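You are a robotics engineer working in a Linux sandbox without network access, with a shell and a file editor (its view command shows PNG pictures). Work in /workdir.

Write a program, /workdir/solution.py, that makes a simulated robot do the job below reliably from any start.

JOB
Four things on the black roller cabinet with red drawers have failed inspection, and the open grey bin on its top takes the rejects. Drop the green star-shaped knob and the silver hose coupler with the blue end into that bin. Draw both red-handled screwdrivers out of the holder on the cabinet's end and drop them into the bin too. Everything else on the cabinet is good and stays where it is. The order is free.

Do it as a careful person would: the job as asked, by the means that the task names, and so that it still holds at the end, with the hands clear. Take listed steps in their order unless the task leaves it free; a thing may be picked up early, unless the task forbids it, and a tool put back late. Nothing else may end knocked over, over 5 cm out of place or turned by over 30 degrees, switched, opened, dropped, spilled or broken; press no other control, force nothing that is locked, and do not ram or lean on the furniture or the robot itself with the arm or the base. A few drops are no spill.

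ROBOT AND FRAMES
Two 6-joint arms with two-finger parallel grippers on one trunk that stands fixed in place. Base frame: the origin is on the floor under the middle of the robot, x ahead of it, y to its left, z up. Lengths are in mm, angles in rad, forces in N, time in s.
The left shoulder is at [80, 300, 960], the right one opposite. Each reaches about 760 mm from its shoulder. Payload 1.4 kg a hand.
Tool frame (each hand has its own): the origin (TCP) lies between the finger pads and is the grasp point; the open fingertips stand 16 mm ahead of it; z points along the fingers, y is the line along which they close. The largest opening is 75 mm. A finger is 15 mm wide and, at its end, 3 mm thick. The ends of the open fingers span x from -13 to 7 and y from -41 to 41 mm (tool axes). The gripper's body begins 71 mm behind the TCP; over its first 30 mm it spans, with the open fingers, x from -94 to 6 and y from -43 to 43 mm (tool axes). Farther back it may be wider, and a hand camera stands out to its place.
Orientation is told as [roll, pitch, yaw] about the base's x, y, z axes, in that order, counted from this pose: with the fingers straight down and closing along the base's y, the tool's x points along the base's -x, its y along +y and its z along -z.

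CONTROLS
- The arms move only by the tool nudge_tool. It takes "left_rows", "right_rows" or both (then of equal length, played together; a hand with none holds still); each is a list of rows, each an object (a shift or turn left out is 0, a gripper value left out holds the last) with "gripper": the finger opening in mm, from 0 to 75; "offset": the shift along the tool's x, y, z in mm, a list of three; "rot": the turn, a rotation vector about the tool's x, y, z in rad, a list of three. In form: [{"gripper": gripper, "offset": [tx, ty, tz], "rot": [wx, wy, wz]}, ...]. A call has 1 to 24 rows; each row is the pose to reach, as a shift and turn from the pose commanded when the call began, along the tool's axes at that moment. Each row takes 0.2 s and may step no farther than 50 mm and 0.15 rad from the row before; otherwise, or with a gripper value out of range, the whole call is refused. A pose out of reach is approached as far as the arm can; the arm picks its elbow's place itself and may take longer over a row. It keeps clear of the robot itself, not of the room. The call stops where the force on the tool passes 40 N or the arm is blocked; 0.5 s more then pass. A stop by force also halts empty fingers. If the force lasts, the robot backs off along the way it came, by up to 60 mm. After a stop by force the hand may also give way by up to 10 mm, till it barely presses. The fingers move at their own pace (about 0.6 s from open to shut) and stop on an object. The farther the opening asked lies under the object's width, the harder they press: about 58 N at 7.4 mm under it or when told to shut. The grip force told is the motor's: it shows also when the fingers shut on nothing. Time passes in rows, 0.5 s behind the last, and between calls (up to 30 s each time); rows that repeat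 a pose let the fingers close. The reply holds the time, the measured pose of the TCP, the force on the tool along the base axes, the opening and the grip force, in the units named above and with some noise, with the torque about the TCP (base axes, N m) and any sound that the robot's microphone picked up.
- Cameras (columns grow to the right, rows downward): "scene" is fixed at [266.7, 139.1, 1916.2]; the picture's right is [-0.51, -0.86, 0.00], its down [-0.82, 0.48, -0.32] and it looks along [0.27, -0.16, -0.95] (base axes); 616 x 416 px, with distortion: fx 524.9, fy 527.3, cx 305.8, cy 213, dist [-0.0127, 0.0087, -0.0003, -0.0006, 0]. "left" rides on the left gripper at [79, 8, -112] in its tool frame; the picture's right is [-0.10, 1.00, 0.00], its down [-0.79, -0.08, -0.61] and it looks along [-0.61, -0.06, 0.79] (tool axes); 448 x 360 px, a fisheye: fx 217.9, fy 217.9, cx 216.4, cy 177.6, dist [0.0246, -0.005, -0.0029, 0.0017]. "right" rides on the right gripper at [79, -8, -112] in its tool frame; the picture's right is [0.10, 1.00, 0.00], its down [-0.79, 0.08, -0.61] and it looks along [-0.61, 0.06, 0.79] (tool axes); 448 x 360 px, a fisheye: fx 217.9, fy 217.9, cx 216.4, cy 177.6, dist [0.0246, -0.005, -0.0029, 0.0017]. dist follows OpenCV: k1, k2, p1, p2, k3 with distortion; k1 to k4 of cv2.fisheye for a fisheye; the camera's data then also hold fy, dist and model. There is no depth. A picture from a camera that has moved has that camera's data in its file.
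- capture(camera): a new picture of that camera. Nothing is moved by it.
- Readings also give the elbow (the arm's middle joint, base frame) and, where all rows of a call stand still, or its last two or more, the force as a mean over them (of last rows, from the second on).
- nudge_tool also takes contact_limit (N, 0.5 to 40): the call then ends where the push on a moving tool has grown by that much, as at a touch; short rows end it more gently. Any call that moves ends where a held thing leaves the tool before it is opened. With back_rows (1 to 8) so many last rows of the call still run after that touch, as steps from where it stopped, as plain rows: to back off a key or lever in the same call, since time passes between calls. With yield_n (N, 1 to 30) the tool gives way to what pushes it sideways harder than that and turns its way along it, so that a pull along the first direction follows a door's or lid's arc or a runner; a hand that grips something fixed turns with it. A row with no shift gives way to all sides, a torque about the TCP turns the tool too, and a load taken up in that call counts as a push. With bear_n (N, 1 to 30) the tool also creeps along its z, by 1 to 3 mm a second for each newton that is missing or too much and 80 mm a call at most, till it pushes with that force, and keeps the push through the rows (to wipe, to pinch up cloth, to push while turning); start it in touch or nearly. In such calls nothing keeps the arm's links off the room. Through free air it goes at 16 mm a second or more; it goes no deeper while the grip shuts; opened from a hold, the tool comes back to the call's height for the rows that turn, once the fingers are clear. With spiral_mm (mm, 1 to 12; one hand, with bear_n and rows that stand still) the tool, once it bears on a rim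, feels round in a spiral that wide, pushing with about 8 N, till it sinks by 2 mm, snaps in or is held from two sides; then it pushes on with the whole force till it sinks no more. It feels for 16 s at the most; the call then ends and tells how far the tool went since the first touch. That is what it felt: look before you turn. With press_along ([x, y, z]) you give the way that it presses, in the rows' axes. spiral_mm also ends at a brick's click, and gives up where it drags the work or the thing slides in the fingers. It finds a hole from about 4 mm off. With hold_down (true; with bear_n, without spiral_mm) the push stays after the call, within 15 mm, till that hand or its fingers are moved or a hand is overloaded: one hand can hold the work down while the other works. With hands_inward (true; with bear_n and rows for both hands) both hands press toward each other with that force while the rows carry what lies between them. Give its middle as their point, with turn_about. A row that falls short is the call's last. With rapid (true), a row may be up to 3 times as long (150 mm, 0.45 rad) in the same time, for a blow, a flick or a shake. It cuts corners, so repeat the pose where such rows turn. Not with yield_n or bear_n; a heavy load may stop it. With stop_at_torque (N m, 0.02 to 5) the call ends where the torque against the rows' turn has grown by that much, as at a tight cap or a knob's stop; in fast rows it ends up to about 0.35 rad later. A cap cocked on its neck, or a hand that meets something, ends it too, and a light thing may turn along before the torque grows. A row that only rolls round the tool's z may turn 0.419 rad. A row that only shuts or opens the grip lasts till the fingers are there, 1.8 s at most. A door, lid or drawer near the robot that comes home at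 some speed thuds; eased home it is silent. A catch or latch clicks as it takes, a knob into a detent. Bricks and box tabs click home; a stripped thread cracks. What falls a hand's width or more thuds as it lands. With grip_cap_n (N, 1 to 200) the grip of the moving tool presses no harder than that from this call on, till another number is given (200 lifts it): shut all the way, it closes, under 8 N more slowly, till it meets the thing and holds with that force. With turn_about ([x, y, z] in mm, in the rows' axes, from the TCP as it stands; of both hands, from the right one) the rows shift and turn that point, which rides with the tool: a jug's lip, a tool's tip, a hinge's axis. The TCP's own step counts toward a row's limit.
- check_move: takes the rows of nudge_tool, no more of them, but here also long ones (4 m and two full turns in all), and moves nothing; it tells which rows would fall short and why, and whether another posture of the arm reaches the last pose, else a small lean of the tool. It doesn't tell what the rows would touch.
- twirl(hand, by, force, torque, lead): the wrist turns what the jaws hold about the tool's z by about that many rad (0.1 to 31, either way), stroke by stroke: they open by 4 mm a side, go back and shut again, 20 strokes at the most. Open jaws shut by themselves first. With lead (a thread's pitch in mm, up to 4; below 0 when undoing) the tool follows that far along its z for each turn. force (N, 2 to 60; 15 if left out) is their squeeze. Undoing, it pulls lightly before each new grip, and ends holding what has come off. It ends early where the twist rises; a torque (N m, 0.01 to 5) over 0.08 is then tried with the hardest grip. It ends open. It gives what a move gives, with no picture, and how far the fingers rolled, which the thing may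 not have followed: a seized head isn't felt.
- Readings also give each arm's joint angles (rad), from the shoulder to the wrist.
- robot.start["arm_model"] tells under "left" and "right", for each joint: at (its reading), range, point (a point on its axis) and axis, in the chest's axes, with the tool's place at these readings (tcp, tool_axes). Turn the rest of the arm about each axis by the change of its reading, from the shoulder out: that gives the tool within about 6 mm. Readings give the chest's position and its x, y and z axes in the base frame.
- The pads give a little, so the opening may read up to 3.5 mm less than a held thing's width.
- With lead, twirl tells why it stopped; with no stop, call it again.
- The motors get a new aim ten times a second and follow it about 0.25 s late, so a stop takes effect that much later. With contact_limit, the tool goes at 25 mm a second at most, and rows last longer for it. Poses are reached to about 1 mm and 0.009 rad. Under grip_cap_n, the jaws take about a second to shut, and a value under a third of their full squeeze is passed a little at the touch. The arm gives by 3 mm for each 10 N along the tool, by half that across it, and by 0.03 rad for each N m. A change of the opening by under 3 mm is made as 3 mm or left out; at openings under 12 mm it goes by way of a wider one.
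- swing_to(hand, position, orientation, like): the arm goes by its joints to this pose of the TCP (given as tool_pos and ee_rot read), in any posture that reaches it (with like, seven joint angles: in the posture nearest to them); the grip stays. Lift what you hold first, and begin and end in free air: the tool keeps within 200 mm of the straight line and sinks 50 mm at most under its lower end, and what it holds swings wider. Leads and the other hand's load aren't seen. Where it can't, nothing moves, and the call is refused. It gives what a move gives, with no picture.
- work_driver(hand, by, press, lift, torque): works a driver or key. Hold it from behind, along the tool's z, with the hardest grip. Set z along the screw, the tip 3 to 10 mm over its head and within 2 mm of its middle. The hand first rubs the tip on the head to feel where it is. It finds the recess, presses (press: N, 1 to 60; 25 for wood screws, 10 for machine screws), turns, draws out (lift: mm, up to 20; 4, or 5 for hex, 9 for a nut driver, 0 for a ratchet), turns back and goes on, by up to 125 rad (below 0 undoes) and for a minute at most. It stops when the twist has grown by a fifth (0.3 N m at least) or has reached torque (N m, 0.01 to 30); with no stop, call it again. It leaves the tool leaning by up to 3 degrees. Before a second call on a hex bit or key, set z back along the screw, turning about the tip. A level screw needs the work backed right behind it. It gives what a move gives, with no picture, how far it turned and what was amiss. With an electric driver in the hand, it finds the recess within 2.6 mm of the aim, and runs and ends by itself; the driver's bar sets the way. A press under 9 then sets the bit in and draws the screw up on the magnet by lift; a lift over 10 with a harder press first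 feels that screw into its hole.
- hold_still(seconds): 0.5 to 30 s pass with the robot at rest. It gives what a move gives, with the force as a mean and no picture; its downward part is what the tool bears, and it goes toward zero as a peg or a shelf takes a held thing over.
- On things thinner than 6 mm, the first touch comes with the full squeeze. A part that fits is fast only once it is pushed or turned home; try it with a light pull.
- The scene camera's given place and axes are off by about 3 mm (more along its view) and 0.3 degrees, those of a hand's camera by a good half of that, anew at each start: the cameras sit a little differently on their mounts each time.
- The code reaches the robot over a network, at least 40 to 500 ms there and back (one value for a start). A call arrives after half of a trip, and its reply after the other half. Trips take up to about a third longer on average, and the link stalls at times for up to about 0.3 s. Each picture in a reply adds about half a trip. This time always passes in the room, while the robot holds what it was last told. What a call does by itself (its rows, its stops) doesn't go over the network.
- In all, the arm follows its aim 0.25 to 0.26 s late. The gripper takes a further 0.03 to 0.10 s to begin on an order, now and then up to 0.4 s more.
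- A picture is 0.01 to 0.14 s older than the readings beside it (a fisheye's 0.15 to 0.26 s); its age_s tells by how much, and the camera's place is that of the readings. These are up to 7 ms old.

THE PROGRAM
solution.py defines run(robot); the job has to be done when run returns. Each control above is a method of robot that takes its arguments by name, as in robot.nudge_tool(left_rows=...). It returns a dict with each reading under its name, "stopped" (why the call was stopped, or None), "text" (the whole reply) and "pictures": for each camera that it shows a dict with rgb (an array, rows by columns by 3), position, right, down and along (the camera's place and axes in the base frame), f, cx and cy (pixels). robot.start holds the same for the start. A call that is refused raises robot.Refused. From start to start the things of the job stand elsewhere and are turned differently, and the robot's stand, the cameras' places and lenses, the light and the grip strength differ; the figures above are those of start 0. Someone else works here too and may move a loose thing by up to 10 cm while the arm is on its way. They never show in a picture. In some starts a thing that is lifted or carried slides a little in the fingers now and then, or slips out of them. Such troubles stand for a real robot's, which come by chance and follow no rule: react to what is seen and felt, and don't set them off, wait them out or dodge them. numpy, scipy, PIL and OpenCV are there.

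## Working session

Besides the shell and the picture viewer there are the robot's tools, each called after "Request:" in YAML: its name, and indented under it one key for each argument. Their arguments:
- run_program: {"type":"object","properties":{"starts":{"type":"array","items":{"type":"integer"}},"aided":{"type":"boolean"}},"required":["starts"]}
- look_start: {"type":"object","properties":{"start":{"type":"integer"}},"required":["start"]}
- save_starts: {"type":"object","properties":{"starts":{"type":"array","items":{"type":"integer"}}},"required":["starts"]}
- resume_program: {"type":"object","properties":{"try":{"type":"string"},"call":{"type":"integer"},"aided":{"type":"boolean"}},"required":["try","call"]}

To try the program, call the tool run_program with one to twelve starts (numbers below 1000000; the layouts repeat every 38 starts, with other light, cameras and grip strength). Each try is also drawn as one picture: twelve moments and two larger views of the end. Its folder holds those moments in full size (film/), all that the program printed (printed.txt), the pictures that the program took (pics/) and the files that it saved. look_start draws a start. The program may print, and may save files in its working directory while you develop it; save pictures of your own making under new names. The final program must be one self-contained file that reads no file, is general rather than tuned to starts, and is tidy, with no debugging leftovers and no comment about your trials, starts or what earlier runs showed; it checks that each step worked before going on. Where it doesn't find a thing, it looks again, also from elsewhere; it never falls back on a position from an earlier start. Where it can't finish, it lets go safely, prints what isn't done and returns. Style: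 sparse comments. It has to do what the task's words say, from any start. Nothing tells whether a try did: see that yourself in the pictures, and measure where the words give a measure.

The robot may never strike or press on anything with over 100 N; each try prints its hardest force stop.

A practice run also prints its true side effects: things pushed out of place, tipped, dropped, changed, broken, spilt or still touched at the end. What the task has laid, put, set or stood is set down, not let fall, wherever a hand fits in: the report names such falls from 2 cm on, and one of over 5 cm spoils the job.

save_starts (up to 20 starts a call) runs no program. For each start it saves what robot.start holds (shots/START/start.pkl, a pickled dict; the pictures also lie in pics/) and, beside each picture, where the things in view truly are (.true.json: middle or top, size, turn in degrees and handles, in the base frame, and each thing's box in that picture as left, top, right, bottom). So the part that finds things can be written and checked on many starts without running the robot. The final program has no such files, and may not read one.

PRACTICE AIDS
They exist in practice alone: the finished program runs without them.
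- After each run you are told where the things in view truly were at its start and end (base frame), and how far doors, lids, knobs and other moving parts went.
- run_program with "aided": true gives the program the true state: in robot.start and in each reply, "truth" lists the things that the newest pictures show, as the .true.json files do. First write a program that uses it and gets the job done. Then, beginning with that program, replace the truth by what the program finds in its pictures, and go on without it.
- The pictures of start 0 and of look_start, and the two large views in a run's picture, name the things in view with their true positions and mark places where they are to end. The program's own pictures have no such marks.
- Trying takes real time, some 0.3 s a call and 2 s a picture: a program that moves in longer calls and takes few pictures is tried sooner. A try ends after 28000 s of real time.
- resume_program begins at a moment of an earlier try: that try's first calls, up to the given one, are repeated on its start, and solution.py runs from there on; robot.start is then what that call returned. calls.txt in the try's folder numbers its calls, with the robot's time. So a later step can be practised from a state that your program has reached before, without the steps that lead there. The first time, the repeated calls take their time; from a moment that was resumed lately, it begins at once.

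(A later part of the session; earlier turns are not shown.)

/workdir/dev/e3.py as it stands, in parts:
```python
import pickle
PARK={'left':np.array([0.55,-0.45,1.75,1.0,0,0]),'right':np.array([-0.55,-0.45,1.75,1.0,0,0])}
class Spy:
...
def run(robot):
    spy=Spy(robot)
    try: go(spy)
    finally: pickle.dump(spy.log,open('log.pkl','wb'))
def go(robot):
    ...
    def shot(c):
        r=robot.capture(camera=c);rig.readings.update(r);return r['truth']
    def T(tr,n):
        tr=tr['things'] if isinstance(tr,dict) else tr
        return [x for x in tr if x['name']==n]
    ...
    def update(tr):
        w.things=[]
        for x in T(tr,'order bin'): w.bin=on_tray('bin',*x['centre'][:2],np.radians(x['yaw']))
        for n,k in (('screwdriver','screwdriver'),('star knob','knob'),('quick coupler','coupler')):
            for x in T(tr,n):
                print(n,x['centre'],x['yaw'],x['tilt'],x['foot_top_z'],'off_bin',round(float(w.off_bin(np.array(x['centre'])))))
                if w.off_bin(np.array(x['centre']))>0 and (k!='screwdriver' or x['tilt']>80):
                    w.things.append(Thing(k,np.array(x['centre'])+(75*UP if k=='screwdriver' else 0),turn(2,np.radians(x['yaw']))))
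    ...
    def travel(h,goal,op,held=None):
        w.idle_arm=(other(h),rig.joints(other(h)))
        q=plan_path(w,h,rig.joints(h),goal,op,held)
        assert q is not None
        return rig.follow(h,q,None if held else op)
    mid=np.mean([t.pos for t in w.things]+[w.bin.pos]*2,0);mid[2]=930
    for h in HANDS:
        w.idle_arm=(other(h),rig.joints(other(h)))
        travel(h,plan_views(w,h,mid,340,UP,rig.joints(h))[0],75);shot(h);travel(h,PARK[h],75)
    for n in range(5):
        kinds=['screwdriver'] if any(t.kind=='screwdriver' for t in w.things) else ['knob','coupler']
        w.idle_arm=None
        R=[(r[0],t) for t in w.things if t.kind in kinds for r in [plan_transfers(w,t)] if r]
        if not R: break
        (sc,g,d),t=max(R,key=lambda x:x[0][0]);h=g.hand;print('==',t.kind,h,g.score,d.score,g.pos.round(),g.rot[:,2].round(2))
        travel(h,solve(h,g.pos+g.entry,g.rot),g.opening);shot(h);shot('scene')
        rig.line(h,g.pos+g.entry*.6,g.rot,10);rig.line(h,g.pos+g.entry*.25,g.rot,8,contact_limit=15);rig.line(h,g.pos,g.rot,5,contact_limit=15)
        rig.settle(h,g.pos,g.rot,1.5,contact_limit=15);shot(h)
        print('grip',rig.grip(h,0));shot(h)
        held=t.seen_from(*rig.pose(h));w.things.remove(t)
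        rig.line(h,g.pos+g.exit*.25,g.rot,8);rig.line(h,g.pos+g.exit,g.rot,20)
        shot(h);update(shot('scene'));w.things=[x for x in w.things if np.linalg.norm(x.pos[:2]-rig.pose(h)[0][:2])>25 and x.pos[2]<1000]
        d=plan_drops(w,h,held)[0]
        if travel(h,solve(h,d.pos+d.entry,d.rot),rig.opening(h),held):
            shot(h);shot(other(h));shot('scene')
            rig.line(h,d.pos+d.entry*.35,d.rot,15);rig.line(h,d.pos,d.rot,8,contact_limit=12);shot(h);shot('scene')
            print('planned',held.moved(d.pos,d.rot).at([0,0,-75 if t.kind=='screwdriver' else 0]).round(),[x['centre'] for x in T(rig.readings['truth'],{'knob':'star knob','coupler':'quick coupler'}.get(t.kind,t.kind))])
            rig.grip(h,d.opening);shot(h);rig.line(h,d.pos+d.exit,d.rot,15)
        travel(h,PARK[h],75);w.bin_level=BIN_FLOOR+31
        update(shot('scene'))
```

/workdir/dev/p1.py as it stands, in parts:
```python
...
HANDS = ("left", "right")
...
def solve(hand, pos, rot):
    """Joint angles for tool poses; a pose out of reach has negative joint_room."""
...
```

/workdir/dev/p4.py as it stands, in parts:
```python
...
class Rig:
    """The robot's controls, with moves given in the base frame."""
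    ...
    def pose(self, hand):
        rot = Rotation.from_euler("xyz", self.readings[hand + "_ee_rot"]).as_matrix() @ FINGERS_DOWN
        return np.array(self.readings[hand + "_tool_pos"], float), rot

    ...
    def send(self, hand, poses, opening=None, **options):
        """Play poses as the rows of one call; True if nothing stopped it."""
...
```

Request:
run_program:
  starts: [0]
  aided: true

```text
start 0: the program ran to its end; ended at 240 s after 149 calls; force stops 0; side effects: none; picture: runs/005_start0/film.png
truly, at the start (base frame, mm): quick coupler middle [461.0, 11.0, 932.0], turned -16.0 degrees; order bin middle [641.0, -50.0, 950.0], turned -43.0 degrees; star knob middle [535.0, 72.0, 910.0], turned -99.0 degrees; screwdriver middle [565.0, 210.0, 910.0], turned 153.0 degrees; screwdriver middle [590.0, 235.0, 910.0], turned 153.0 degrees; impact socket middle [516.0, -71.0, 813.0], turned 45.0 degrees; impact socket middle [481.0, -35.0, 813.0], turned 45.0 degrees; top cabinet drawer middle [709.0, -203.0, 810.0], slid to 0.0 (shut 0.0, open 360.0); bearing flange middle [742.0, -269.0, 930.0], turned 45.0 degrees; fifth cabinet drawer middle [710.0, -202.0, 730.0], slid to 0.0 (shut 0.0, open 360.0); fourth cabinet drawer middle [710.0, -202.0, 650.0], slid to 0.0 (shut 0.0, open 360.0); shop rag middle [793.0, -191.0, 912.0], its own corners [[877.0, -219.0, 901.0], [821.0, -136.0, 901.0], [710.0, -220.0, 936.0], [799.0, -143.0, 906.0]], 44% lying open; push rod middle [825.0, -331.0, 904.0], turned 60.0 degrees
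truly, at the end (base frame, mm): quick coupler middle [607.0, -80.0, 936.0], turned 15.0 degrees; order bin middle [641.0, -49.0, 950.0], turned -43.0 degrees; star knob middle [665.0, -96.0, 938.0], turned -132.0 degrees; screwdriver middle [661.0, -66.0, 916.0], turned -120.0 degrees; screwdriver middle [636.0, -52.0, 919.0], turned -104.0 degrees
truly, parts that move: top cabinet drawer slides from 0 (shut) to 360 (open) mm: 0 at the start, 0 to 0 on the way, 0 at the end; fifth cabinet drawer slides from 0 (shut) to 360 (open) mm: 0 at the start, 0 to 0 on the way, 0 at the end; fourth cabinet drawer slides from 0 (shut) to 360 (open) mm: 0 at the start, 0 to 0 on the way, 0 at the end; wrench socket turns from 0 (shut) to 360 (open) degrees: -0 at the start, -0 to -0 on the way, -0 at the end; wrench trigger slides from 0 (shut) to 6 (open) mm: -0 at the start, -0 to -0 on the way, -0 at the end; wrench direction slider slides from 0 (shut) to 16 (open) mm: 0 at the start, 0 to 0 on the way, 0 at the end
441.1, 1127.7] F[-2.3, -0.7, -1.1] op75.1 g0.0 
screwdriver [661.0, -67.0, 916.0] -120.0 3 [895.0, 938.0] off_bin -45
screwdriver [639.0, -52.0, 920.0] -100.0 45 [897.0, 942.0] off_bin -71
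star knob [535.0, 72.0, 910.0] -99.0 0 [900.0, 920.0] off_bin 88
quick coupler [607.0, -80.0, 936.0] 15.0 0 [904.0, 968.0] off_bin -66
== knob left -16.648105849739103 -18.08900306272794 [531.  75. 921.] [ 0.35 -0.24 -0.91]
  #121 201.3 l n17 [509.5, 94.6, 982.5] F[-9.0, 3.0, -3.8] op75.1 g0.1 
  #124 204.0 l n5 [520.2, 83.5, 961.5] F[1.4, -0.8, 2.0] op75.1 g0.1 
  #125 206.2 l n6 [523.0, 78.9, 936.3] F[0.5, -0.1, 1.7] op75.1 g0.1 
  #126 208.2 l n6 [529.7, 75.5, 916.3] F[-11.7, 6.4, -2.8] op75.1 g0.0 
  #127 209.3 l n1 [533.9, 74.6, 919.3] F[-9.9, 5.4, -2.7] op75.1 g0.0 
  #128 210.3 l n1 [532.5, 74.8, 917.3] F[5.3, -2.5, 0.9] op75.1 g0.2 
  #129 211.5 l n1 [532.3, 74.5, 917.8] F[11.8, -4.6, 2.6] op75.1 g0.1 
  #131 214.0 l n4 [530.8, 74.1, 917.1] F[2.5, -0.7, 0.3] op52.4 g58.2 
grip 52.4
  #133 216.3 l n5 [527.2, 76.3, 934.2] F[-2.2, 1.1, -3.4] op52.4 g58.1 
  #134 218.3 l n6 [519.8, 81.4, 1004.6] F[-4.1, 2.5, -1.8] op52.4 g57.6 
screwdriver [661.0, -67.0, 916.0] -120.0 3 [895.0, 938.0] off_bin -45
screwdriver [639.0, -52.0, 920.0] -100.0 45 [897.0, 942.0] off_bin -71
star knob [526.0, 81.0, 999.0] -99.0 1 [988.0, 1009.0] off_bin 101
quick coupler [607.0, -80.0, 936.0] 15.0 0 [904.0, 968.0] off_bin -66
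  #137 221.7 l n8 [564.6, -49.3, 1075.6] F[-5.6, 4.7, -2.3] op52.4 g57.8 
  #141 225.2 l n7 [586.3, -73.1, 1013.8] F[-4.0, 2.6, -1.8] op52.4 g57.8 
  #142 227.6 l n6 [601.3, -81.6, 995.7] F[4.9, -2.9, 0.5] op52.4 g58.1 stopped in row 6 (left hand): the force on the tool changed by as much as was asked; the commanded pose now lies on the row's line, as far along as the tool got stopped in row 6 (left hand): the force on the tool changed by as much as was asked; the commanded pose now lies on the row's line, as far along as the tool got
planned [607. -86. 990.] [[608.0, -83.0, 991.0]]
  #145 232.0 l n4 [600.9, -82.5, 995.7] F[3.0, -1.6, 2.2] op70.4 g0.0 
  #147 234.8 l n8 [564.9, -57.8, 1056.9] F[7.9, -5.0, 0.2] op70.4 g0.2 
  #148 239.7 l n20 [294.5, 441.4, 1129.8] F[0.8, -0.4, 1.7] op75.1 g0.0 
screwdriver [661.0, -66.0, 916.0] -120.0 3 [895.0, 938.0] off_bin -46
screwdriver [636.0, -52.0, 919.0] -104.0 45 [896.0, 942.0] off_bin -70
star knob [665.0, -96.0, 938.0] -132.0 114 [902.0, 973.0] off_bin -22
quick coupler [607.0, -80.0, 936.0] 15.0 0 [904.0, 968.0] off_bin -66
```

```bash
cd /workdir; sed -n '1,85p' runs/005_start0/printed.txt | cut -c1-150
```

```text
  #1 2.0 l n6 [397.0, 302.9, 969.4] F[-4.6, 0.1, -3.4] op75.1 g0.0 
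  #2 5.3 l n12 [295.9, 443.0, 1127.9] F[2.5, 0.3, 4.0] op75.1 g0.1 
  #3 7.3 r n6 [395.1, -302.3, 968.9] F[0.7, -0.7, -1.5] op75.1 g0.0 
  #4 10.6 r n12 [294.9, -443.4, 1127.4] F[1.9, 0.1, 3.2] op75.1 g0.1 
screwdriver [565.0, 210.0, 910.0] 153.0 90 [800.0, 1020.0] off_bin 161
screwdriver [590.0, 235.0, 910.0] 153.0 90 [800.0, 1020.0] off_bin 160
star knob [535.0, 72.0, 910.0] -99.0 0 [900.0, 920.0] off_bin 89
quick coupler [461.0, 11.0, 932.0] -16.0 0 [900.0, 964.0] off_bin 101
  #6 15.6 l n17 [481.8, 157.4, 1116.2] F[2.3, -0.5, 2.2] op75.1 g0.0 
  #8 20.4 l n17 [295.5, 441.8, 1128.0] F[3.9, 0.2, 5.1] op75.1 g0.1 
  #9 24.8 r n16 [461.7, -29.3, 1099.3] F[-1.8, -0.6, -1.0] op75.1 g0.1 
  #11 29.4 r n16 [295.5, -441.9, 1127.9] F[2.1, -1.4, 2.3] op75.1 g0.0 
== screwdriver left -11.066868966077177 -43.52604745384526 [561. 207. 983.] [ 0.71  0.57 -0.41]
  #12 33.7 l n14 [515.4, 170.9, 1014.5] F[0.1, 0.8, 3.1] op55.1 g0.0 
  #15 36.4 l n5 [531.6, 181.8, 1002.1] F[-3.8, 2.1, 1.6] op55.1 g0.1 
  #16 38.5 l n6 [548.5, 196.6, 987.7] F[-0.6, -0.1, 1.8] op55.1 g0.0 
  #17 40.6 l n6 [558.7, 207.9, 978.0] F[-5.1, 1.3, -0.8] op55.1 g0.1 
  #18 41.6 l n1 [561.3, 206.7, 980.8] F[-4.6, 1.3, -1.2] op55.1 g0.0 
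  #19 42.7 l n1 [563.9, 205.3, 982.5] F[-3.7, 2.2, 0.1] op55.1 g0.1 
  #20 43.6 l n1 [561.6, 206.0, 981.0] F[-1.0, 0.0, -0.4] op55.1 g0.0 
  #22 46.8 l n4 [560.5, 207.4, 980.6] F[-2.3, 2.1, -0.7] op30.3 g58.1 
grip 30.3
  #24 49.6 l n8 [560.2, 206.3, 1009.8] F[-0.4, 0.4, -2.9] op30.3 g57.7 
  #25 52.2 l n9 [561.2, 207.2, 1146.6] F[-8.7, 6.4, -8.8] op30.3 g57.6 
screwdriver [568.0, 209.0, 1077.0] -21.0 89 [966.0, 1188.0] off_bin 158
screwdriver [590.0, 235.0, 910.0] 153.0 90 [800.0, 1020.0] off_bin 160
star knob [535.0, 72.0, 910.0] -99.0 0 [900.0, 920.0] off_bin 89
quick coupler [461.0, 11.0, 932.0] -16.0 0 [900.0, 964.0] off_bin 101
  #28 58.2 l n20 [588.1, 53.8, 1160.1] F[4.9, -1.9, 1.9] op30.3 g57.7 
  #32 62.1 l n9 [627.9, -1.0, 1082.8] F[-10.2, 4.2, -1.6] op30.3 g57.6 
  #33 65.2 l n9 [649.5, -35.3, 1053.2] F[-2.6, 1.1, -0.4] op30.3 g57.9 
planned [ 637.  -86. 1003.] [[640.0, -82.0, 1003.0], [590.0, 235.0, 910.0]]
  #36 68.5 l n4 [649.5, -34.2, 1050.7] F[-0.5, 0.2, -0.6] op55.4 g0.0 
  #38 72.3 l n13 [594.2, 48.6, 1163.9] F[5.3, -1.7, 0.7] op55.4 g0.0 
  #39 76.9 l n18 [297.1, 445.9, 1130.9] F[1.6, -1.0, 1.0] op75.1 g0.1 
screwdriver [650.0, -63.0, 916.0] -112.0 3 [895.0, 938.0] off_bin -57
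screwdriver [590.0, 235.0, 910.0] 153.0 90 [800.0, 1020.0] off_bin 160
star knob [535.0, 72.0, 910.0] -99.0 0 [900.0, 920.0] off_bin 89
quick coupler [461.0, 11.0, 932.0] -16.0 0 [900.0, 964.0] off_bin 101
== screwdriver left -0.0 -42.416738513309056 [589. 235. 981.] [ 0.78  0.21 -0.59]
  #41 81.3 l n13 [537.0, 222.5, 1020.5] F[-3.1, 0.7, 0.3] op55.1 g0.1 
  #44 84.0 l n5 [557.0, 225.8, 1003.3] F[-4.0, 0.6, -1.9] op55.1 g0.1 
  #45 86.2 l n6 [576.1, 230.4, 992.0] F[-4.6, -0.4, -1.6] op55.1 g0.0 
  #46 88.5 l n6 [590.2, 235.5, 983.0] F[-4.2, 1.1, -0.3] op55.1 g0.3 
  #47 89.5 l n1 [591.1, 235.0, 981.4] F[-4.8, 0.9, -0.4] op55.1 g0.1 
  #48 90.6 l n1 [589.9, 235.6, 980.3] F[-4.4, 2.0, -0.5] op55.1 g0.0 
  #50 93.0 l n4 [590.0, 235.3, 980.3] F[-4.1, 1.1, 0.3] op31.3 g57.7 
grip 31.3
  #52 95.7 l n7 [585.9, 235.5, 1004.3] F[-8.5, 2.4, -4.5] op31.3 g58.0 
  #53 98.3 l n9 [590.2, 234.4, 1136.6] F[-10.3, 4.1, -9.9] op31.3 g57.8 
screwdriver [650.0, -63.0, 916.0] -112.0 3 [895.0, 938.0] off_bin -57
screwdriver [591.0, 234.0, 1068.0] -43.0 90 [957.0, 1178.0] off_bin 158
star knob [535.0, 72.0, 910.0] -99.0 0 [900.0, 920.0] off_bin 89
quick coupler [461.0, 11.0, 932.0] -16.0 0 [900.0, 964.0] off_bin 101
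  #56 103.8 l n17 [606.7, 56.0, 1158.9] F[-14.0, 1.1, -6.0] op30.6 g58.2 
  #60 107.7 l n9 [632.8, -0.0, 1089.3] F[-10.1, 3.9, -2.0] op30.6 g57.8 
  #61 109.3 l n9 [634.3, -6.4, 1080.3] F[3.8, -0.8, -0.9] op30.6 g58.2 stopped in row 4 (left hand): the force on the tool changed by as much as was a
planned [ 632.  -85. 1003.] [[650.0, -63.0, 916.0], [621.0, -52.0, 1024.0]]
  #64 111.9 l n4 [634.2, -7.6, 1080.8] F[1.6, -1.0, 0.1] op54.7 g0.1  heard: thud
  #66 115.2 l n10 [609.6, 54.4, 1155.2] F[2.6, -0.9, -0.5] op54.7 g0.1 
  #67 119.9 l n19 [296.8, 443.2, 1127.9] F[2.1, 0.6, 4.0] op74.5 g0.0 
screwdriver [659.0, -65.0, 916.0] -124.0 3 [895.0, 938.0] off_bin -48
screwdriver [635.0, -51.0, 920.0] -104.0 45 [897.0, 942.0] off_bin -69
star knob [535.0, 72.0, 910.0] -99.0 0 [900.0, 920.0] off_bin 88
quick coupler [461.0, 11.0, 932.0] -16.0 0 [900.0, 964.0] off_bin 101
== coupler left -3.349364905389038 -12.47689093654962 [459.  13. 940.] [ 0.35 -0.36 -0.87]
  #69 125.1 l n17 [436.4, 37.6, 1003.1] F[-2.4, 3.3, -0.8] op63.6 g0.1 
  #72 128.2 l n6 [447.2, 25.8, 974.7] F[-2.3, 2.1, -1.1] op63.6 g0.1 
  #73 130.1 l n5 [454.6, 17.5, 958.2] F[0.0, 0.7, 2.1] op63.6 g0.2 
  #74 132.1 l n6 [460.0, 12.7, 941.1] F[4.5, -1.6, 3.4] op63.6 g0.0 
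  #76 134.5 l n4 [459.1, 13.3, 936.2] F[-4.1, 3.2, -1.4] op0.0 g41.9 
grip 0.0
  #78 136.7 l n5 [457.1, 15.1, 946.8] F[-0.6, 0.7, -1.1] op0.0 g42.2 
  #79 138.7 l n6 [447.6, 23.3, 1013.9] F[-1.0, 0.7, -2.1] op0.0 g41.4 
screwdriver [659.0, -65.0, 916.0] -124.0 3 [895.0, 938.0] off_bin -48
screwdriver [635.0, -51.0, 920.0] -104.0 45 [897.0, 942.0] off_bin -69
star knob [535.0, 72.0, 910.0] -99.0 0 [900.0, 920.0] off_bin 88
quick coupler [484.0, -49.0, 932.0] -8.0 0 [900.0, 964.0] off_bin 43
  #82 142.4 l n9 [587.0, -33.4, 1078.1] F[-8.5, 4.7, -3.9] op0.0 g41.9 
  #86 145.9 l n7 [619.3, -44.0, 1018.2] F[-8.1, 5.1, -3.4] op0.0 g41.8 
  #87 147.4 l n6 [621.6, -45.8, 1011.3] F[0.9, -1.0, 0.2] op0.0 g42.4 stopped in row 3 (left hand): the force on the tool changed by as much as was as
planned [634. -56. 988.] [[484.0, -49.0, 932.0]]
  #90 151.1 l n4 [621.9, -44.0, 1012.3] F[-3.3, 1.3, -2.4] op52.0 g0.0 
  #92 153.9 l n7 [595.8, -29.8, 1058.5] F[-6.5, 3.4, -4.4] op52.0 g0.2 
  #93 158.7 l n19 [297.8, 446.5, 1126.6] F[3.1, -1.3, 2.1] op75.1 g0.0 
```

View /workdir/runs/005_start0/film.png

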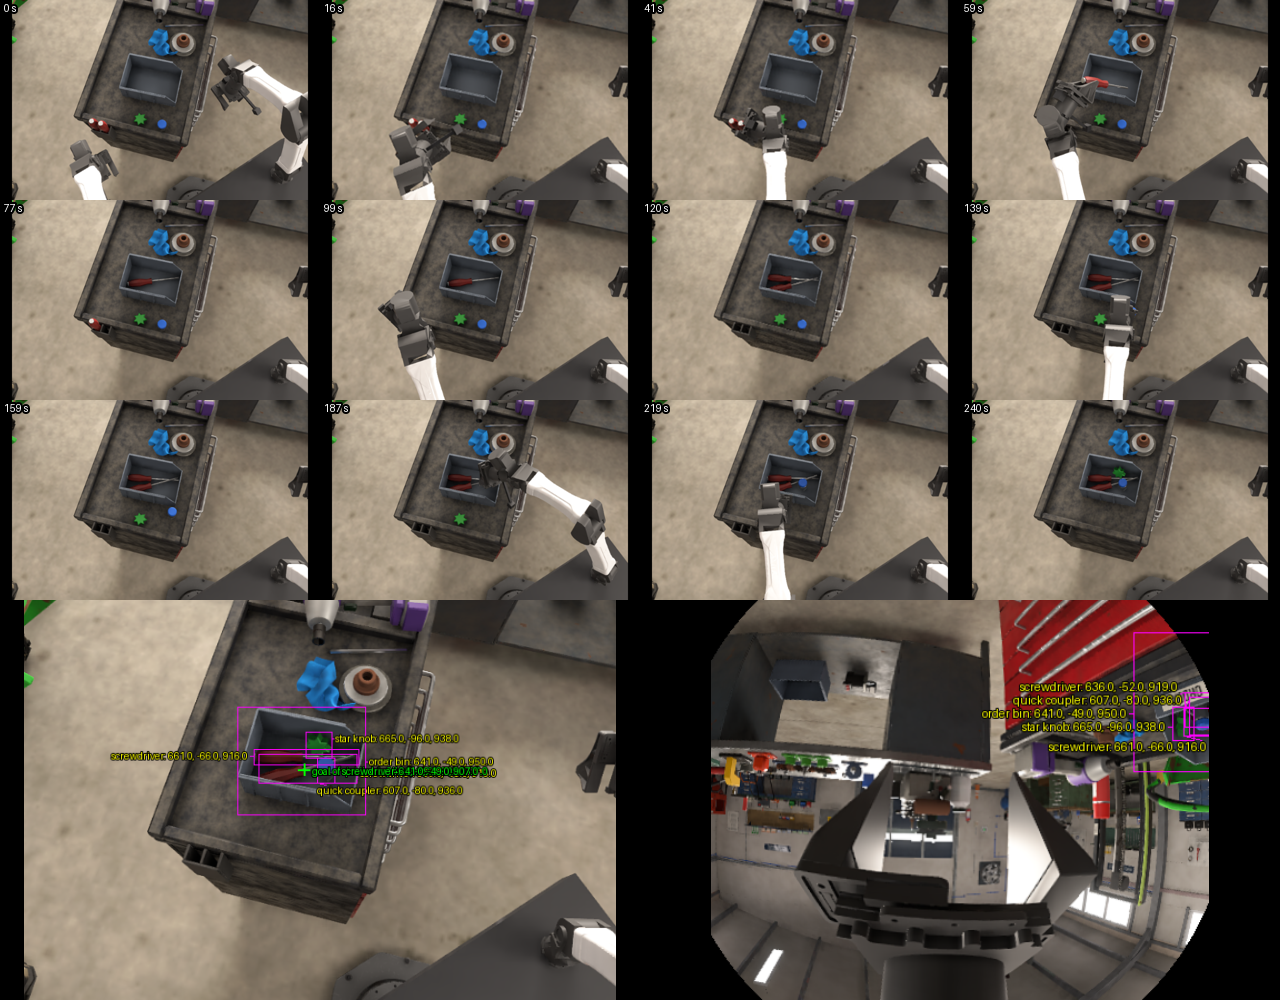

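```bash
cd /workdir/dev; python3 - <<'E'
s=open('e3.py').read()
s=s.replace("contact_limit=15","contact_limit=25").replace("contact_limit=12","contact_limit=25")
s=s.replace("import pickle\n","import pickle,builtins\nOUT=open('trace.txt','w')\ndef print(*a): builtins.print(*a,file=OUT,flush=True)\nMOVES=[]\n_send=Rig.send\ndef send(self,hand,poses,opening=None,**o):\n    a0=self.aim[hand];m0=self.pose(hand);r=_send(self,hand,poses,opening,**o);MOVES.append((hand,a0,m0,poses,self.pose(hand),self.readings[hand+'_joint angles'],self.readings[hand+'_wrist_force'],r,o,self.aim[hand]));return r\nRig.send=send\n")
s=s.replace("finally: pickle.dump(spy.log,open('log.pkl','wb'))","finally: pickle.dump(spy.log,open('log.pkl','wb'));pickle.dump(MOVES,open('moves.pkl','wb'))")
s=s.replace("g.opening);shot(h);shot('scene')\n","""g.opening);tr=shot(h)
        name={'knob':'star knob','coupler':'quick coupler'}.get(t.kind,t.kind)
        if min([np.linalg.norm(x['centre'][:2]-t.pos[:2]) for x in T(tr,name)]+[99])>5:
            print('MOVED');shot('scene');travel(h,PARK[h],75);update(shot('scene'));continue
""").replace("range(5)","range(7)")
open('e3.py','w').write(s)
E
cat p1.py p2.py p4.py e3.py > ../solution.py
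```

```text
(no output)
```

Request:
run_program:
  starts: [4,5,9,16,21,27]
  aided: true

```text
start 4: the program ran to its end; ended at 170 s after 113 calls; force stops 0; side effects: none; picture: runs/006_start4/film.png
truly, at the start (base frame, mm): quick coupler middle [438.0, -232.0, 932.0], turned -84.0 degrees; order bin middle [546.0, 4.0, 950.0], turned -80.0 degrees; star knob middle [392.0, -163.0, 910.0], turned 102.0 degrees; screwdriver middle [301.0, -2.0, 910.0], turned -162.0 degrees; screwdriver middle [301.0, 33.0, 910.0], turned -162.0 degrees; top cabinet drawer middle [695.0, -192.0, 810.0], slid to 0.0 (shut 0.0, open 360.0); fifth cabinet drawer middle [695.0, -191.0, 730.0], slid to 0.0 (shut 0.0, open 360.0); bearing flange middle [765.0, -215.0, 930.0], turned 90.0 degrees
truly, at the end (base frame, mm): quick coupler middle [471.0, -15.0, 921.0], turned -33.0 degrees; order bin middle [546.0, 4.0, 950.0], turned -80.0 degrees; star knob middle [499.0, 0.0, 942.0], turned -152.0 degrees; screwdriver middle [553.0, 20.0, 921.0], turned -15.0 degrees; screwdriver middle [544.0, -6.0, 916.0], turned 38.0 degrees
truly, parts that move: top cabinet drawer slides from 0 (shut) to 360 (open) mm: 0 at the start, 0 to 0 on the way, 0 at the end; fifth cabinet drawer slides from 0 (shut) to 360 (open) mm: 0 at the start, 0 to 0 on the way, 0 at the end; wrench socket turns from 0 (shut) to 360 (open) degrees: -0 at the start, -0 to -0 on the way, -0 at the end; fourth cabinet drawer slides from 0 (shut) to 360 (open) mm: 0 at the start, 0 to 0 on the way, 0 at the end; wrench trigger slides from 0 (shut) to 6 (open) mm: -0 at the start, -0 to -0 on the way, -0 at the end

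start 5: the program ran to its end; ended at 257 s after 149 calls; force stops 0; side effects: none; picture: runs/006_start5/film.png
truly, at the start (base frame, mm): quick coupler middle [455.0, -130.0, 932.0], turned 74.0 degrees; order bin middle [615.0, -24.0, 950.0], turned -83.0 degrees; star knob middle [380.0, -9.0, 910.0], turned 50.0 degrees; screwdriver middle [494.0, 210.0, 910.0], turned 153.0 degrees; screwdriver middle [519.0, 235.0, 910.0], turned 153.0 degrees; impact socket middle [445.0, -71.0, 813.0], turned 45.0 degrees; impact socket middle [410.0, -35.0, 813.0], turned 45.0 degrees; top cabinet drawer middle [639.0, -203.0, 810.0], slid to 0.0 (shut 0.0, open 360.0); bearing flange middle [672.0, -269.0, 930.0], turned 45.0 degrees; fifth cabinet drawer middle [639.0, -202.0, 730.0], slid to 0.0 (shut 0.0, open 360.0); fourth cabinet drawer middle [639.0, -202.0, 650.0], slid to 0.0 (shut 0.0, open 360.0); shop rag middle [722.0, -191.0, 912.0], its own corners [[806.0, -219.0, 901.0], [750.0, -136.0, 901.0], [639.0, -220.0, 936.0], [728.0, -143.0, 906.0]], 44% lying open
truly, at the end (base frame, mm): quick coupler middle [598.0, -49.0, 921.0], turned 100.0 degrees; order bin middle [616.0, -26.0, 950.0], turned -83.0 degrees; star knob middle [568.0, -17.0, 944.0], turned 16.0 degrees; screwdriver middle [624.0, -84.0, 916.0], turned 4.0 degrees; screwdriver middle [611.0, -3.0, 916.0], turned 21.0 degrees
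truly, parts that move: top cabinet drawer slides from 0 (shut) to 360 (open) mm: 0 at the start, 0 to 0 on the way, 0 at the end; fifth cabinet drawer slides from 0 (shut) to 360 (open) mm: 0 at the start, 0 to 0 on the way, 0 at the end; fourth cabinet drawer slides from 0 (shut) to 360 (open) mm: 0 at the start, 0 to 0 on the way, 0 at the end; wrench socket turns from 0 (shut) to 360 (open) degrees: -0 at the start, -0 to -0 on the way, -0 at the end; wrench trigger slides from 0 (shut) to 6 (open) mm: -0 at the start, -0 to -0 on the way, -0 at the end; wrench direction slider slides from 0 (shut) to 16 (open) mm: 0 at the start, 0 to 0 on the way, 0 at the end; third cabinet drawer slides from 0 (shut) to 360 (open) mm: 0 at the start, 0 to 0 on the way, 0 at the end

start 9: the program ran to its end; ended at 197 s after 125 calls; force stops 0; side effects: none; picture: runs/006_start9/film.png
truly, at the start (base frame, mm): quick coupler middle [395.0, -63.0, 932.0], turned 22.0 degrees; order bin middle [612.0, -97.0, 950.0], turned 110.0 degrees; star knob middle [493.0, 31.0, 910.0], turned 28.0 degrees; screwdriver middle [530.0, 175.0, 910.0], turned 153.0 degrees; screwdriver middle [554.0, 199.0, 910.0], turned 153.0 degrees; top cabinet drawer middle [674.0, -238.0, 810.0], slid to 0.0 (shut 0.0, open 360.0); bearing flange middle [707.0, -304.0, 930.0], turned 45.0 degrees; fifth cabinet drawer middle [674.0, -238.0, 730.0], slid to 0.0 (shut 0.0, open 360.0); fourth cabinet drawer middle [674.0, -238.0, 650.0], slid to 0.0 (shut 0.0, open 360.0)
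truly, at the end (base frame, mm): quick coupler middle [603.0, -124.0, 921.0], turned 85.0 degrees; order bin middle [613.0, -95.0, 950.0], turned 110.0 degrees; star knob middle [551.0, -158.0, 928.0], turned -10.0 degrees; screwdriver middle [602.0, -77.0, 916.0], turned -1.0 degrees; screwdriver middle [634.0, -90.0, 938.0], turned -17.0 degrees
truly, parts that move: top cabinet drawer slides from 0 (shut) to 360 (open) mm: 0 at the start, 0 to 0 on the way, 0 at the end; fifth cabinet drawer slides from 0 (shut) to 360 (open) mm: 0 at the start, 0 to 0 on the way, 0 at the end; fourth cabinet drawer slides from 0 (shut) to 360 (open) mm: 0 at the start, 0 to 0 on the way, 0 at the end; wrench socket turns from 0 (shut) to 360 (open) degrees: -0 at the start, -0 to -0 on the way, -0 at the end; wrench trigger slides from 0 (shut) to 6 (open) mm: -0 at the start, -0 to -0 on the way, -0 at the end

start 16: the program ran to its end; ended at 168 s after 120 calls; force stops 0; side effects: none; picture: runs/006_start16/film.png
truly, at the start (base frame, mm): quick coupler middle [387.0, -78.0, 932.0], turned -145.0 degrees; order bin middle [593.0, -141.0, 950.0], turned -54.0 degrees; star knob middle [492.0, 33.0, 910.0], turned -130.0 degrees; screwdriver middle [494.0, 139.0, 910.0], turned 153.0 degrees; screwdriver middle [519.0, 164.0, 910.0], turned 153.0 degrees; top cabinet drawer middle [639.0, -274.0, 810.0], slid to 0.0 (shut 0.0, open 360.0); fifth cabinet drawer middle [639.0, -273.0, 730.0], slid to 0.0 (shut 0.0, open 360.0); bearing flange middle [672.0, -339.0, 930.0], turned 45.0 degrees; fourth cabinet drawer middle [639.0, -273.0, 650.0], slid to 0.0 (shut 0.0, open 360.0); shop rag middle [722.0, -262.0, 912.0], its own corners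 [[806.0, -290.0, 901.0], [750.0, -206.0, 901.0], [639.0, -291.0, 936.0], [728.0, -214.0, 906.0]], 44% lying open
truly, at the end (base frame, mm): quick coupler middle [585.0, -82.0, 921.0], turned 36.0 degrees; order bin middle [592.0, -141.0, 950.0], turned -54.0 degrees; star knob middle [519.0, -142.0, 914.0], turned -145.0 degrees; screwdriver middle [584.0, -135.0, 916.0], turned 53.0 degrees; screwdriver middle [608.0, -144.0, 916.0], turned 62.0 degrees; bearing flange middle [672.0, -339.0, 930.0], turned 45.0 degrees
truly, parts that move: top cabinet drawer slides from 0 (shut) to 360 (open) mm: 0 at the start, 0 to 0 on the way, 0 at the end; fifth cabinet drawer slides from 0 (shut) to 360 (open) mm: 0 at the start, 0 to 0 on the way, 0 at the end; fourth cabinet drawer slides from 0 (shut) to 360 (open) mm: 0 at the start, 0 to 0 on the way, 0 at the end; wrench socket turns from 0 (shut) to 360 (open) degrees: -0 at the start, -0 to -0 on the way, -0 at the end; wrench trigger slides from 0 (shut) to 6 (open) mm: -0 at the start, -0 to -0 on the way, -0 at the end; wrench direction slider slides from 0 (shut) to 16 (open) mm: 0 at the start, 0 to 0 on the way, 0 at the end

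start 21: the program ran to its end; ended at 207 s after 146 calls; force stops 0; side effects: none; picture: runs/006_start21/film.png
truly, at the start (base frame, mm): quick coupler middle [356.0, -95.0, 932.0], turned 84.0 degrees; order bin middle [582.0, -127.0, 950.0], turned -140.0 degrees; star knob middle [503.0, 24.0, 910.0], turned 136.0 degrees; screwdriver middle [494.0, 139.0, 910.0], turned 153.0 degrees; screwdriver middle [519.0, 164.0, 910.0], turned 153.0 degrees; top cabinet drawer middle [639.0, -274.0, 810.0], slid to 0.0 (shut 0.0, open 360.0); fifth cabinet drawer middle [639.0, -273.0, 730.0], slid to 0.0 (shut 0.0, open 360.0); bearing flange middle [672.0, -339.0, 930.0], turned 45.0 degrees; fourth cabinet drawer middle [639.0, -273.0, 650.0], slid to 0.0 (shut 0.0, open 360.0); shop rag middle [722.0, -262.0, 912.0], its own corners [[806.0, -290.0, 901.0], [750.0, -206.0, 901.0], [639.0, -291.0, 936.0], [728.0, -214.0, 906.0]], 44% lying open
truly, at the end (base frame, mm): quick coupler middle [666.0, -151.0, 921.0], turned 51.0 degrees; order bin middle [584.0, -126.0, 950.0], turned -140.0 degrees; star knob middle [557.0, -97.0, 944.0], turned 147.0 degrees; screwdriver middle [600.0, -125.0, 916.0], turned -77.0 degrees; screwdriver middle [564.0, -147.0, 916.0], turned -71.0 degrees
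truly, parts that move: top cabinet drawer slides from 0 (shut) to 360 (open) mm: 0 at the start, 0 to 0 on the way, 0 at the end; fifth cabinet drawer slides from 0 (shut) to 360 (open) mm: 0 at the start, 0 to 0 on the way, 0 at the end; fourth cabinet drawer slides from 0 (shut) to 360 (open) mm: 0 at the start, 0 to 0 on the way, 0 at the end; wrench socket turns from 0 (shut) to 360 (open) degrees: -0 at the start, -0 to -0 on the way, -0 at the end; wrench trigger slides from 0 (shut) to 6 (open) mm: -0 at the start, -0 to -0 on the way, -0 at the end; wrench direction slider slides from 0 (shut) to 16 (open) mm: 0 at the start, 0 to 0 on the way, 0 at the end

start 27: the program ran to its end; ended at 236 s after 140 calls; force stops 0; side effects: none; picture: runs/006_start27/film.png
truly, at the start (base frame, mm): quick coupler middle [421.0, -18.0, 932.0], turned 165.0 degrees; order bin middle [588.0, -63.0, 950.0], turned 135.0 degrees; star knob middle [490.0, 103.0, 910.0], turned -69.0 degrees; screwdriver middle [494.0, 210.0, 910.0], turned 153.0 degrees; screwdriver middle [519.0, 235.0, 910.0], turned 153.0 degrees; impact socket middle [410.0, -35.0, 813.0], turned 45.0 degrees; top cabinet drawer middle [639.0, -203.0, 810.0], slid to 0.0 (shut 0.0, open 360.0); bearing flange middle [672.0, -269.0, 930.0], turned 45.0 degrees; fifth cabinet drawer middle [639.0, -202.0, 730.0], slid to 0.0 (shut 0.0, open 360.0); fourth cabinet drawer middle [639.0, -202.0, 650.0], slid to 0.0 (shut 0.0, open 360.0); shop rag middle [722.0, -191.0, 912.0], its own corners [[806.0, -219.0, 901.0], [750.0, -136.0, 901.0], [639.0, -220.0, 936.0], [728.0, -143.0, 906.0]], 44% lying open; push rod middle [754.0, -331.0, 904.0], turned 60.0 degrees
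truly, at the end (base frame, mm): quick coupler middle [568.0, -77.0, 950.0], turned 163.0 degrees; order bin middle [588.0, -62.0, 950.0], turned 135.0 degrees; star knob middle [642.0, -91.0, 930.0], turned -131.0 degrees; screwdriver middle [607.0, -78.0, 916.0], turned 34.0 degrees; screwdriver middle [604.0, -52.0, 920.0], turned 10.0 degrees
truly, parts that move: top cabinet drawer slides from 0 (shut) to 360 (open) mm: 0 at the start, 0 to 0 on the way, 0 at the end; fifth cabinet drawer slides from 0 (shut) to 360 (open) mm: 0 at the start, 0 to 0 on the way, 0 at the end; fourth cabinet drawer slides from 0 (shut) to 360 (open) mm: 0 at the start, 0 to 0 on the way, 0 at the end; wrench socket turns from 0 (shut) to 360 (open) degrees: -0 at the start, -0 to -0 on the way, -0 at the end; wrench trigger slides from 0 (shut) to 6 (open) mm: -0 at the start, -0 to -0 on the way, -0 at the end; wrench direction slider slides from 0 (shut) to 16 (open) mm: 0 at the start, 0 to 0 on the way, 0 at the end
```

```bash
cd /workdir; for s in 4 5 9 16 21 27; do echo "-- $s"; grep -E "^==|MOVED|stop|heard|^grip|planned" runs/006_start$s/trace.txt | cut -c1-210 | sed 's/ F\[[^]]*\]//'; done; cd dev; cat > fr.py <<'E'
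import pickle,glob
exec(open('p1.py').read())
for s in [4,5,9,16,21,27]:
  M=pickle.load(open(f'../runs/006_start{s}/moves.pkl','rb'))
  for hand in HANDS:
    X=[];Y=[]
    for h,a0,m0,poses,m,j,F,ok,o,aim in M:
        if h!=hand or not ok or len(poses)<5: continue
        q=np.array([solve(h,*p) for p in [a0]+list(poses)]);qm=solve(h,*m)
        st=np.zeros(6)
        for d in np.diff(q,axis=0): st=np.clip(st+d/0.01,-1,1)
        X.append(st);Y.append(q[-1]-qm)
    X=np.array(X);Y=np.array(Y)
    if len(X)>8:
        out=[]
        for k in range(6):
            A=np.c_[X[:,k],np.ones(len(X))];c=np.linalg.lstsq(A,Y[:,k],rcond=None)[0];out.append('%5.1f %5.1f (%3.1f/%3.1f)'%(c[0]*1e3,c[1]*1e3,1e3*np.std(Y[:,k]-A@c),1e3*Y[:,k].std()))
        print(s,hand[0],len(X),' |'.join(out))
E
python3 fr.py
```

```text
-- 4
== screwdriver left -7.552968708985022 -22.563832097142082 [301.  38. 982.] [-0.   -0.95 -0.31]
grip 30.4
planned [546.  12. 955.] [[301.0, -2.0, 910.0], [542.0, 14.0, 945.0]]
== screwdriver right -0.0 -24.78298314118406 [301.  -3. 981.] [-0.08  0.74 -0.67]
grip 29.0
planned [552.  -5. 966.] [[550.0, -6.0, 979.0], [537.0, 7.0, 916.0]]
  #58 94.3 r n4 [491.7, 15.0, 1000.2] op54.9 g0.1  heard: thud
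== coupler right -1.2235870926211616 -8.318513773677866 [ 435. -232.  941.] [ 0.31  0.03 -0.95]
grip 33.9
planned [497.  -5. 976.] [[491.0, 1.0, 980.0]]
== knob right -0.5130038427417023 -11.487986608085693 [ 390. -162.  920.] [ 0.17 -0.04 -0.98]
grip 52.5
planned [497.  -5. 965.] [[492.0, 3.0, 971.0]]
-- 5
== screwdriver left -8.373637404375803 -32.9059642023716 [490. 206. 984.] [ 0.61  0.61 -0.5 ]
grip 28.4
planned [615. -16. 970.] [[616.0, -24.0, 973.0], [519.0, 235.0, 910.0]]
  #33 66.7 l n4 [550.3, -49.1, 986.5] op55.4 g0.1  heard: thud
== screwdriver left -0.0 -32.607774539647735 [520. 236. 981.] [ 0.82  0.53 -0.21]
grip 29.9
planned [623. -20. 966.] [[622.0, -74.0, 916.0], [625.0, -25.0, 963.0]]
== coupler right -1.2235870926211616 -10.174170093048922 [ 453. -132.  941.] [ 0.24  0.19 -0.95]
grip 33.4
planned [606. -27. 976.] [[599.0, -30.0, 981.0]]
== knob left -6.038850897876851 -14.974170093048924 [377.  -7. 921.] [ 0.2  -0.17 -0.97]
grip 0.0
planned [566. -32. 975.] [[430.0, 38.0, 910.0]]
== knob left -12.168491199052182 -14.974170093048924 [426.  41. 920.] [ 0.39 -0.31 -0.87]
grip 52.4
planned [566. -32. 973.] [[560.0, -33.0, 985.0]]
-- 9
== screwdriver left -14.308381288382947 -43.55374929720611 [526. 172. 983.] [ 0.71  0.57 -0.41]
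grip 31.4
planned [ 647. -108. 1003.] [[642.0, -107.0, 1001.0], [554.0, 199.0, 910.0]]
  #32 59.5 l n4 [598.2, -97.5, 1060.4] op55.2 g0.1  heard: thud
== screwdriver left -0.0 -37.76954735431717 [553. 199. 981.] [ 0.74 -0.04 -0.67]
grip 30.8
planned [ 638. -105.  995.] [[602.0, -77.0, 916.0], [638.0, -109.0, 994.0]]
== coupler right -20.306278209343603 -3.141592653589793 [393. -63. 952.] [ 0.74 -0.1  -0.67]
MOVED
== coupler right -15.989110669846127 -3.6215544251945158 [444.  -7. 946.] [ 0.63 -0.23 -0.74]
grip 34.4
planned [ 547. -119.  978.] [[548.0, -118.0, 985.0]]
== knob left -22.081176890791365 -21.124346482052008 [489.  34. 920.] [ 0.4  -0.3  -0.87]
grip 52.6
planned [ 585. -105. 1003.] [[583.0, -107.0, 1001.0]]
-- 16
== screwdriver right -11.066868966077177 -27.475519590999703 [490. 136. 983.] [ 0.71  0.57 -0.41]
grip 30.0
planned [ 597. -133.  966.] [[597.0, -136.0, 967.0], [519.0, 164.0, 910.0]]
  #35 57.7 r n4 [566.9, -192.3, 1002.0] op54.7 g0.1  heard: thud
== screwdriver right -0.0 -29.558812619375143 [520. 165. 981.] [ 0.82  0.53 -0.21]
grip 30.8
planned [ 596. -134.  966.] [[583.0, -137.0, 916.0], [596.0, -136.0, 964.0]]
== coupler right -2.9702985338146073 -6.718571394210269 [385. -77. 941.] [ 0.37 -0.17 -0.91]
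grip 33.8
planned [ 585. -148.  977.] [[586.0, -147.0, 988.0]]
== knob left -11.38342872642356 -19.541838640210933 [488.  36. 921.] [ 0.32 -0.27 -0.91]
grip 52.8
planned [ 552. -170.  990.] [[545.0, -174.0, 988.0]]
-- 21
== screwdriver right -11.066868966077177 -30.272436475685943 [490. 136. 983.] [ 0.71  0.57 -0.41]
grip 28.3
planned [ 577. -137.  966.] [[578.0, -138.0, 961.0], [519.0, 164.0, 910.0]]
  #32 53.2 r n4 [562.7, -72.0, 1001.3] op55.4 g0.1  heard: thud
== screwdriver right -0.0 -29.453235428356063 [520. 165. 981.] [ 0.82  0.53 -0.21]
grip 30.1
planned [ 579. -136.  966.] [[600.0, -125.0, 916.0], [585.0, -137.0, 967.0]]
== knob left -2.381847279608951 -18.157593247492642 [499.  26. 921.] [ 0.36 -0.22 -0.91]
MOVED
== knob left -4.573804291820311 -18.60997848504301 [529.  38. 920.] [ 0.32 -0.47 -0.82]
grip 52.7
  #77 123.3 l n6 [514.5, 52.6, 992.6] op0.0 g38.9 stopped in row 6 (left hand): the held thing left the tool; the commanded pose is now the measured one stopped in row 6 (left hand): the held 
planned [551. -88. 977.] [[528.0, 44.0, 910.0]]
== knob left -3.392001944901609 -18.476685294899024 [524.  47. 920.] [ 0.41 -0.29 -0.87]
grip 52.4
planned [551. -88. 976.] [[550.0, -87.0, 968.0]]
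== coupler right -22.654065350973625 -4.741592653589793 [354. -95. 952.] [ 0.79 -0.17 -0.59]
grip 35.4
planned [ 602. -149.  978.] [[608.0, -143.0, 983.0]]
-- 27
== screwdriver left -8.373637404375803 -38.51349255389545 [490. 206. 984.] [ 0.61  0.61 -0.5 ]
grip 30.6
planned [609. -63. 986.] [[607.0, -66.0, 976.0], [519.0, 235.0, 910.0]]
  #33 67.7 l n4 [556.5, -80.8, 1029.8] op54.5 g0.1  heard: thud
== screwdriver left -0.0 -39.0634349772317 [518. 234. 981.] [ 0.66  0.34 -0.67]
grip 32.9
planned [616. -61. 995.] [[610.0, -81.0, 916.0], [619.0, -63.0, 994.0]]
  #62 115.5 l n4 [568.3, -80.8, 1047.0] op55.0 g0.0  heard: thud
== coupler right -4.774575140626316 -5.544886649034469 [419. -18. 940.] [ 0.58 -0.09 -0.81]
grip 32.9
  #82 147.2 r n16 [400.7, -15.6, 1022.4] op0.0 g38.7 stopped in row 1 (right hand): the held thing left the tool; the commanded pose is now the measured one stopped in row 1 (right hand): the
== coupler right -5.353289503441685 -5.544886649034469 [450.  33. 925.] [ 0.57 -0.13 -0.81]
grip 32.9
planned [567. -83. 978.] [[569.0, -80.0, 978.0]]
== knob left -23.7659983262095 -15.79030418604675 [488. 106. 921.] [ 0.19 -0.28 -0.94]
grip 52.4
planned [567. -83. 991.] [[571.0, -80.0, 990.0]]
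4 l 16   4.2  -2.6 (2.1/4.0) | 11.0   0.3 (6.4/12.6) | 10.7  -3.4 (6.3/12.1) |  7.4  -8.6 (10.2/12.6) |  7.1  -1.3 (3.2/6.3) |  5.9  -0.5 (5.9/7.6)
4 r 38   9.8  -8.7 (10.2/12.8) | 11.3  -6.3 (16.8/19.9) |  7.3  10.7 (24.0/25.0) | 10.2 -14.8 (17.8/20.1) |  7.3 -11.0 (12.9/14.2) |  6.5  -8.2 (8.3/10.0)
5 l 51   5.0  -1.3 (4.5/5.8) |  2.1 -14.6 (29.7/29.8) |-13.7  27.8 (70.5/71.8) |-12.2 -19.3 (43.9/45.5) |  6.7   2.1 (6.5/8.3) |  2.7  -1.9 (4.9/5.3)
5 r 14   4.2  -1.0 (2.7/4.0) |  6.9  -6.2 (14.3/15.7) |  2.8  13.5 (24.0/24.2) |  4.6 -16.1 (25.0/25.3) |  4.8  -1.1 (3.6/4.8) |  3.6  -3.1 (2.5/3.5)
9 l 37   2.8  -0.6 (2.6/3.2) | 12.0   3.1 (7.3/13.7) |  9.9  -2.7 (13.2/16.0) | 10.1  -8.2 (14.7/17.6) |  6.9  -0.5 (4.3/6.6) |  6.7  -1.7 (5.6/7.3)
9 r 17   3.1   1.2 (5.6/6.2) | 10.0   0.2 (9.3/13.4) |  5.2   2.1 (8.6/10.1) |  2.1  -8.4 (16.0/16.1) | 10.7   3.9 (6.4/10.7) |  7.1   0.1 (2.8/6.3)
16 l 15   4.9   2.1 (3.0/4.6) |  9.9  -0.6 (9.6/13.5) |  3.6  -0.8 (11.6/12.0) |  7.1  -3.0 (6.6/9.4) |  3.0   4.1 (3.8/4.2) |  2.8   2.2 (2.9/3.4)
16 r 37   4.5   2.3 (6.4/7.3) |  5.3  -3.7 (22.6/23.1) |  0.0  10.2 (52.5/52.5) |  0.2 -18.7 (38.5/38.5) |  9.8   6.7 (11.8/14.1) |  5.5  -0.9 (4.3/6.1)
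21 l 28   2.7  -1.1 (2.2/3.2) | 11.8  -0.3 (4.7/12.6) |  6.3   1.9 (7.0/9.1) |  3.2  -4.7 (10.2/10.6) |  7.6   1.4 (4.3/6.9) |  4.9  -0.9 (4.0/5.7)
21 r 37   5.2   2.1 (5.9/7.1) | 10.4  -4.9 (9.5/13.9) |  8.2   3.7 (19.6/21.3) | -0.4  -4.0 (25.5/25.5) |  9.4   4.1 (10.3/13.1) |  7.1   3.3 (13.5/14.5)
27 l 39   1.7  -0.4 (5.4/5.6) |  8.8   2.3 (10.9/13.6) |  3.1   3.1 (16.0/16.3) |  5.9  -1.1 (13.3/14.4) |  8.2  -0.8 (8.6/10.9) |  3.9  -2.5 (6.5/7.4)
27 r 22   3.4  -1.5 (2.6/4.2) | 11.0   1.6 (11.4/15.6) |  4.8  -1.7 (8.4/9.6) |  2.9  -3.6 (11.5/11.8) |  6.3   0.6 (6.9/8.8) |  4.7  -0.9 (2.7/5.2)
```

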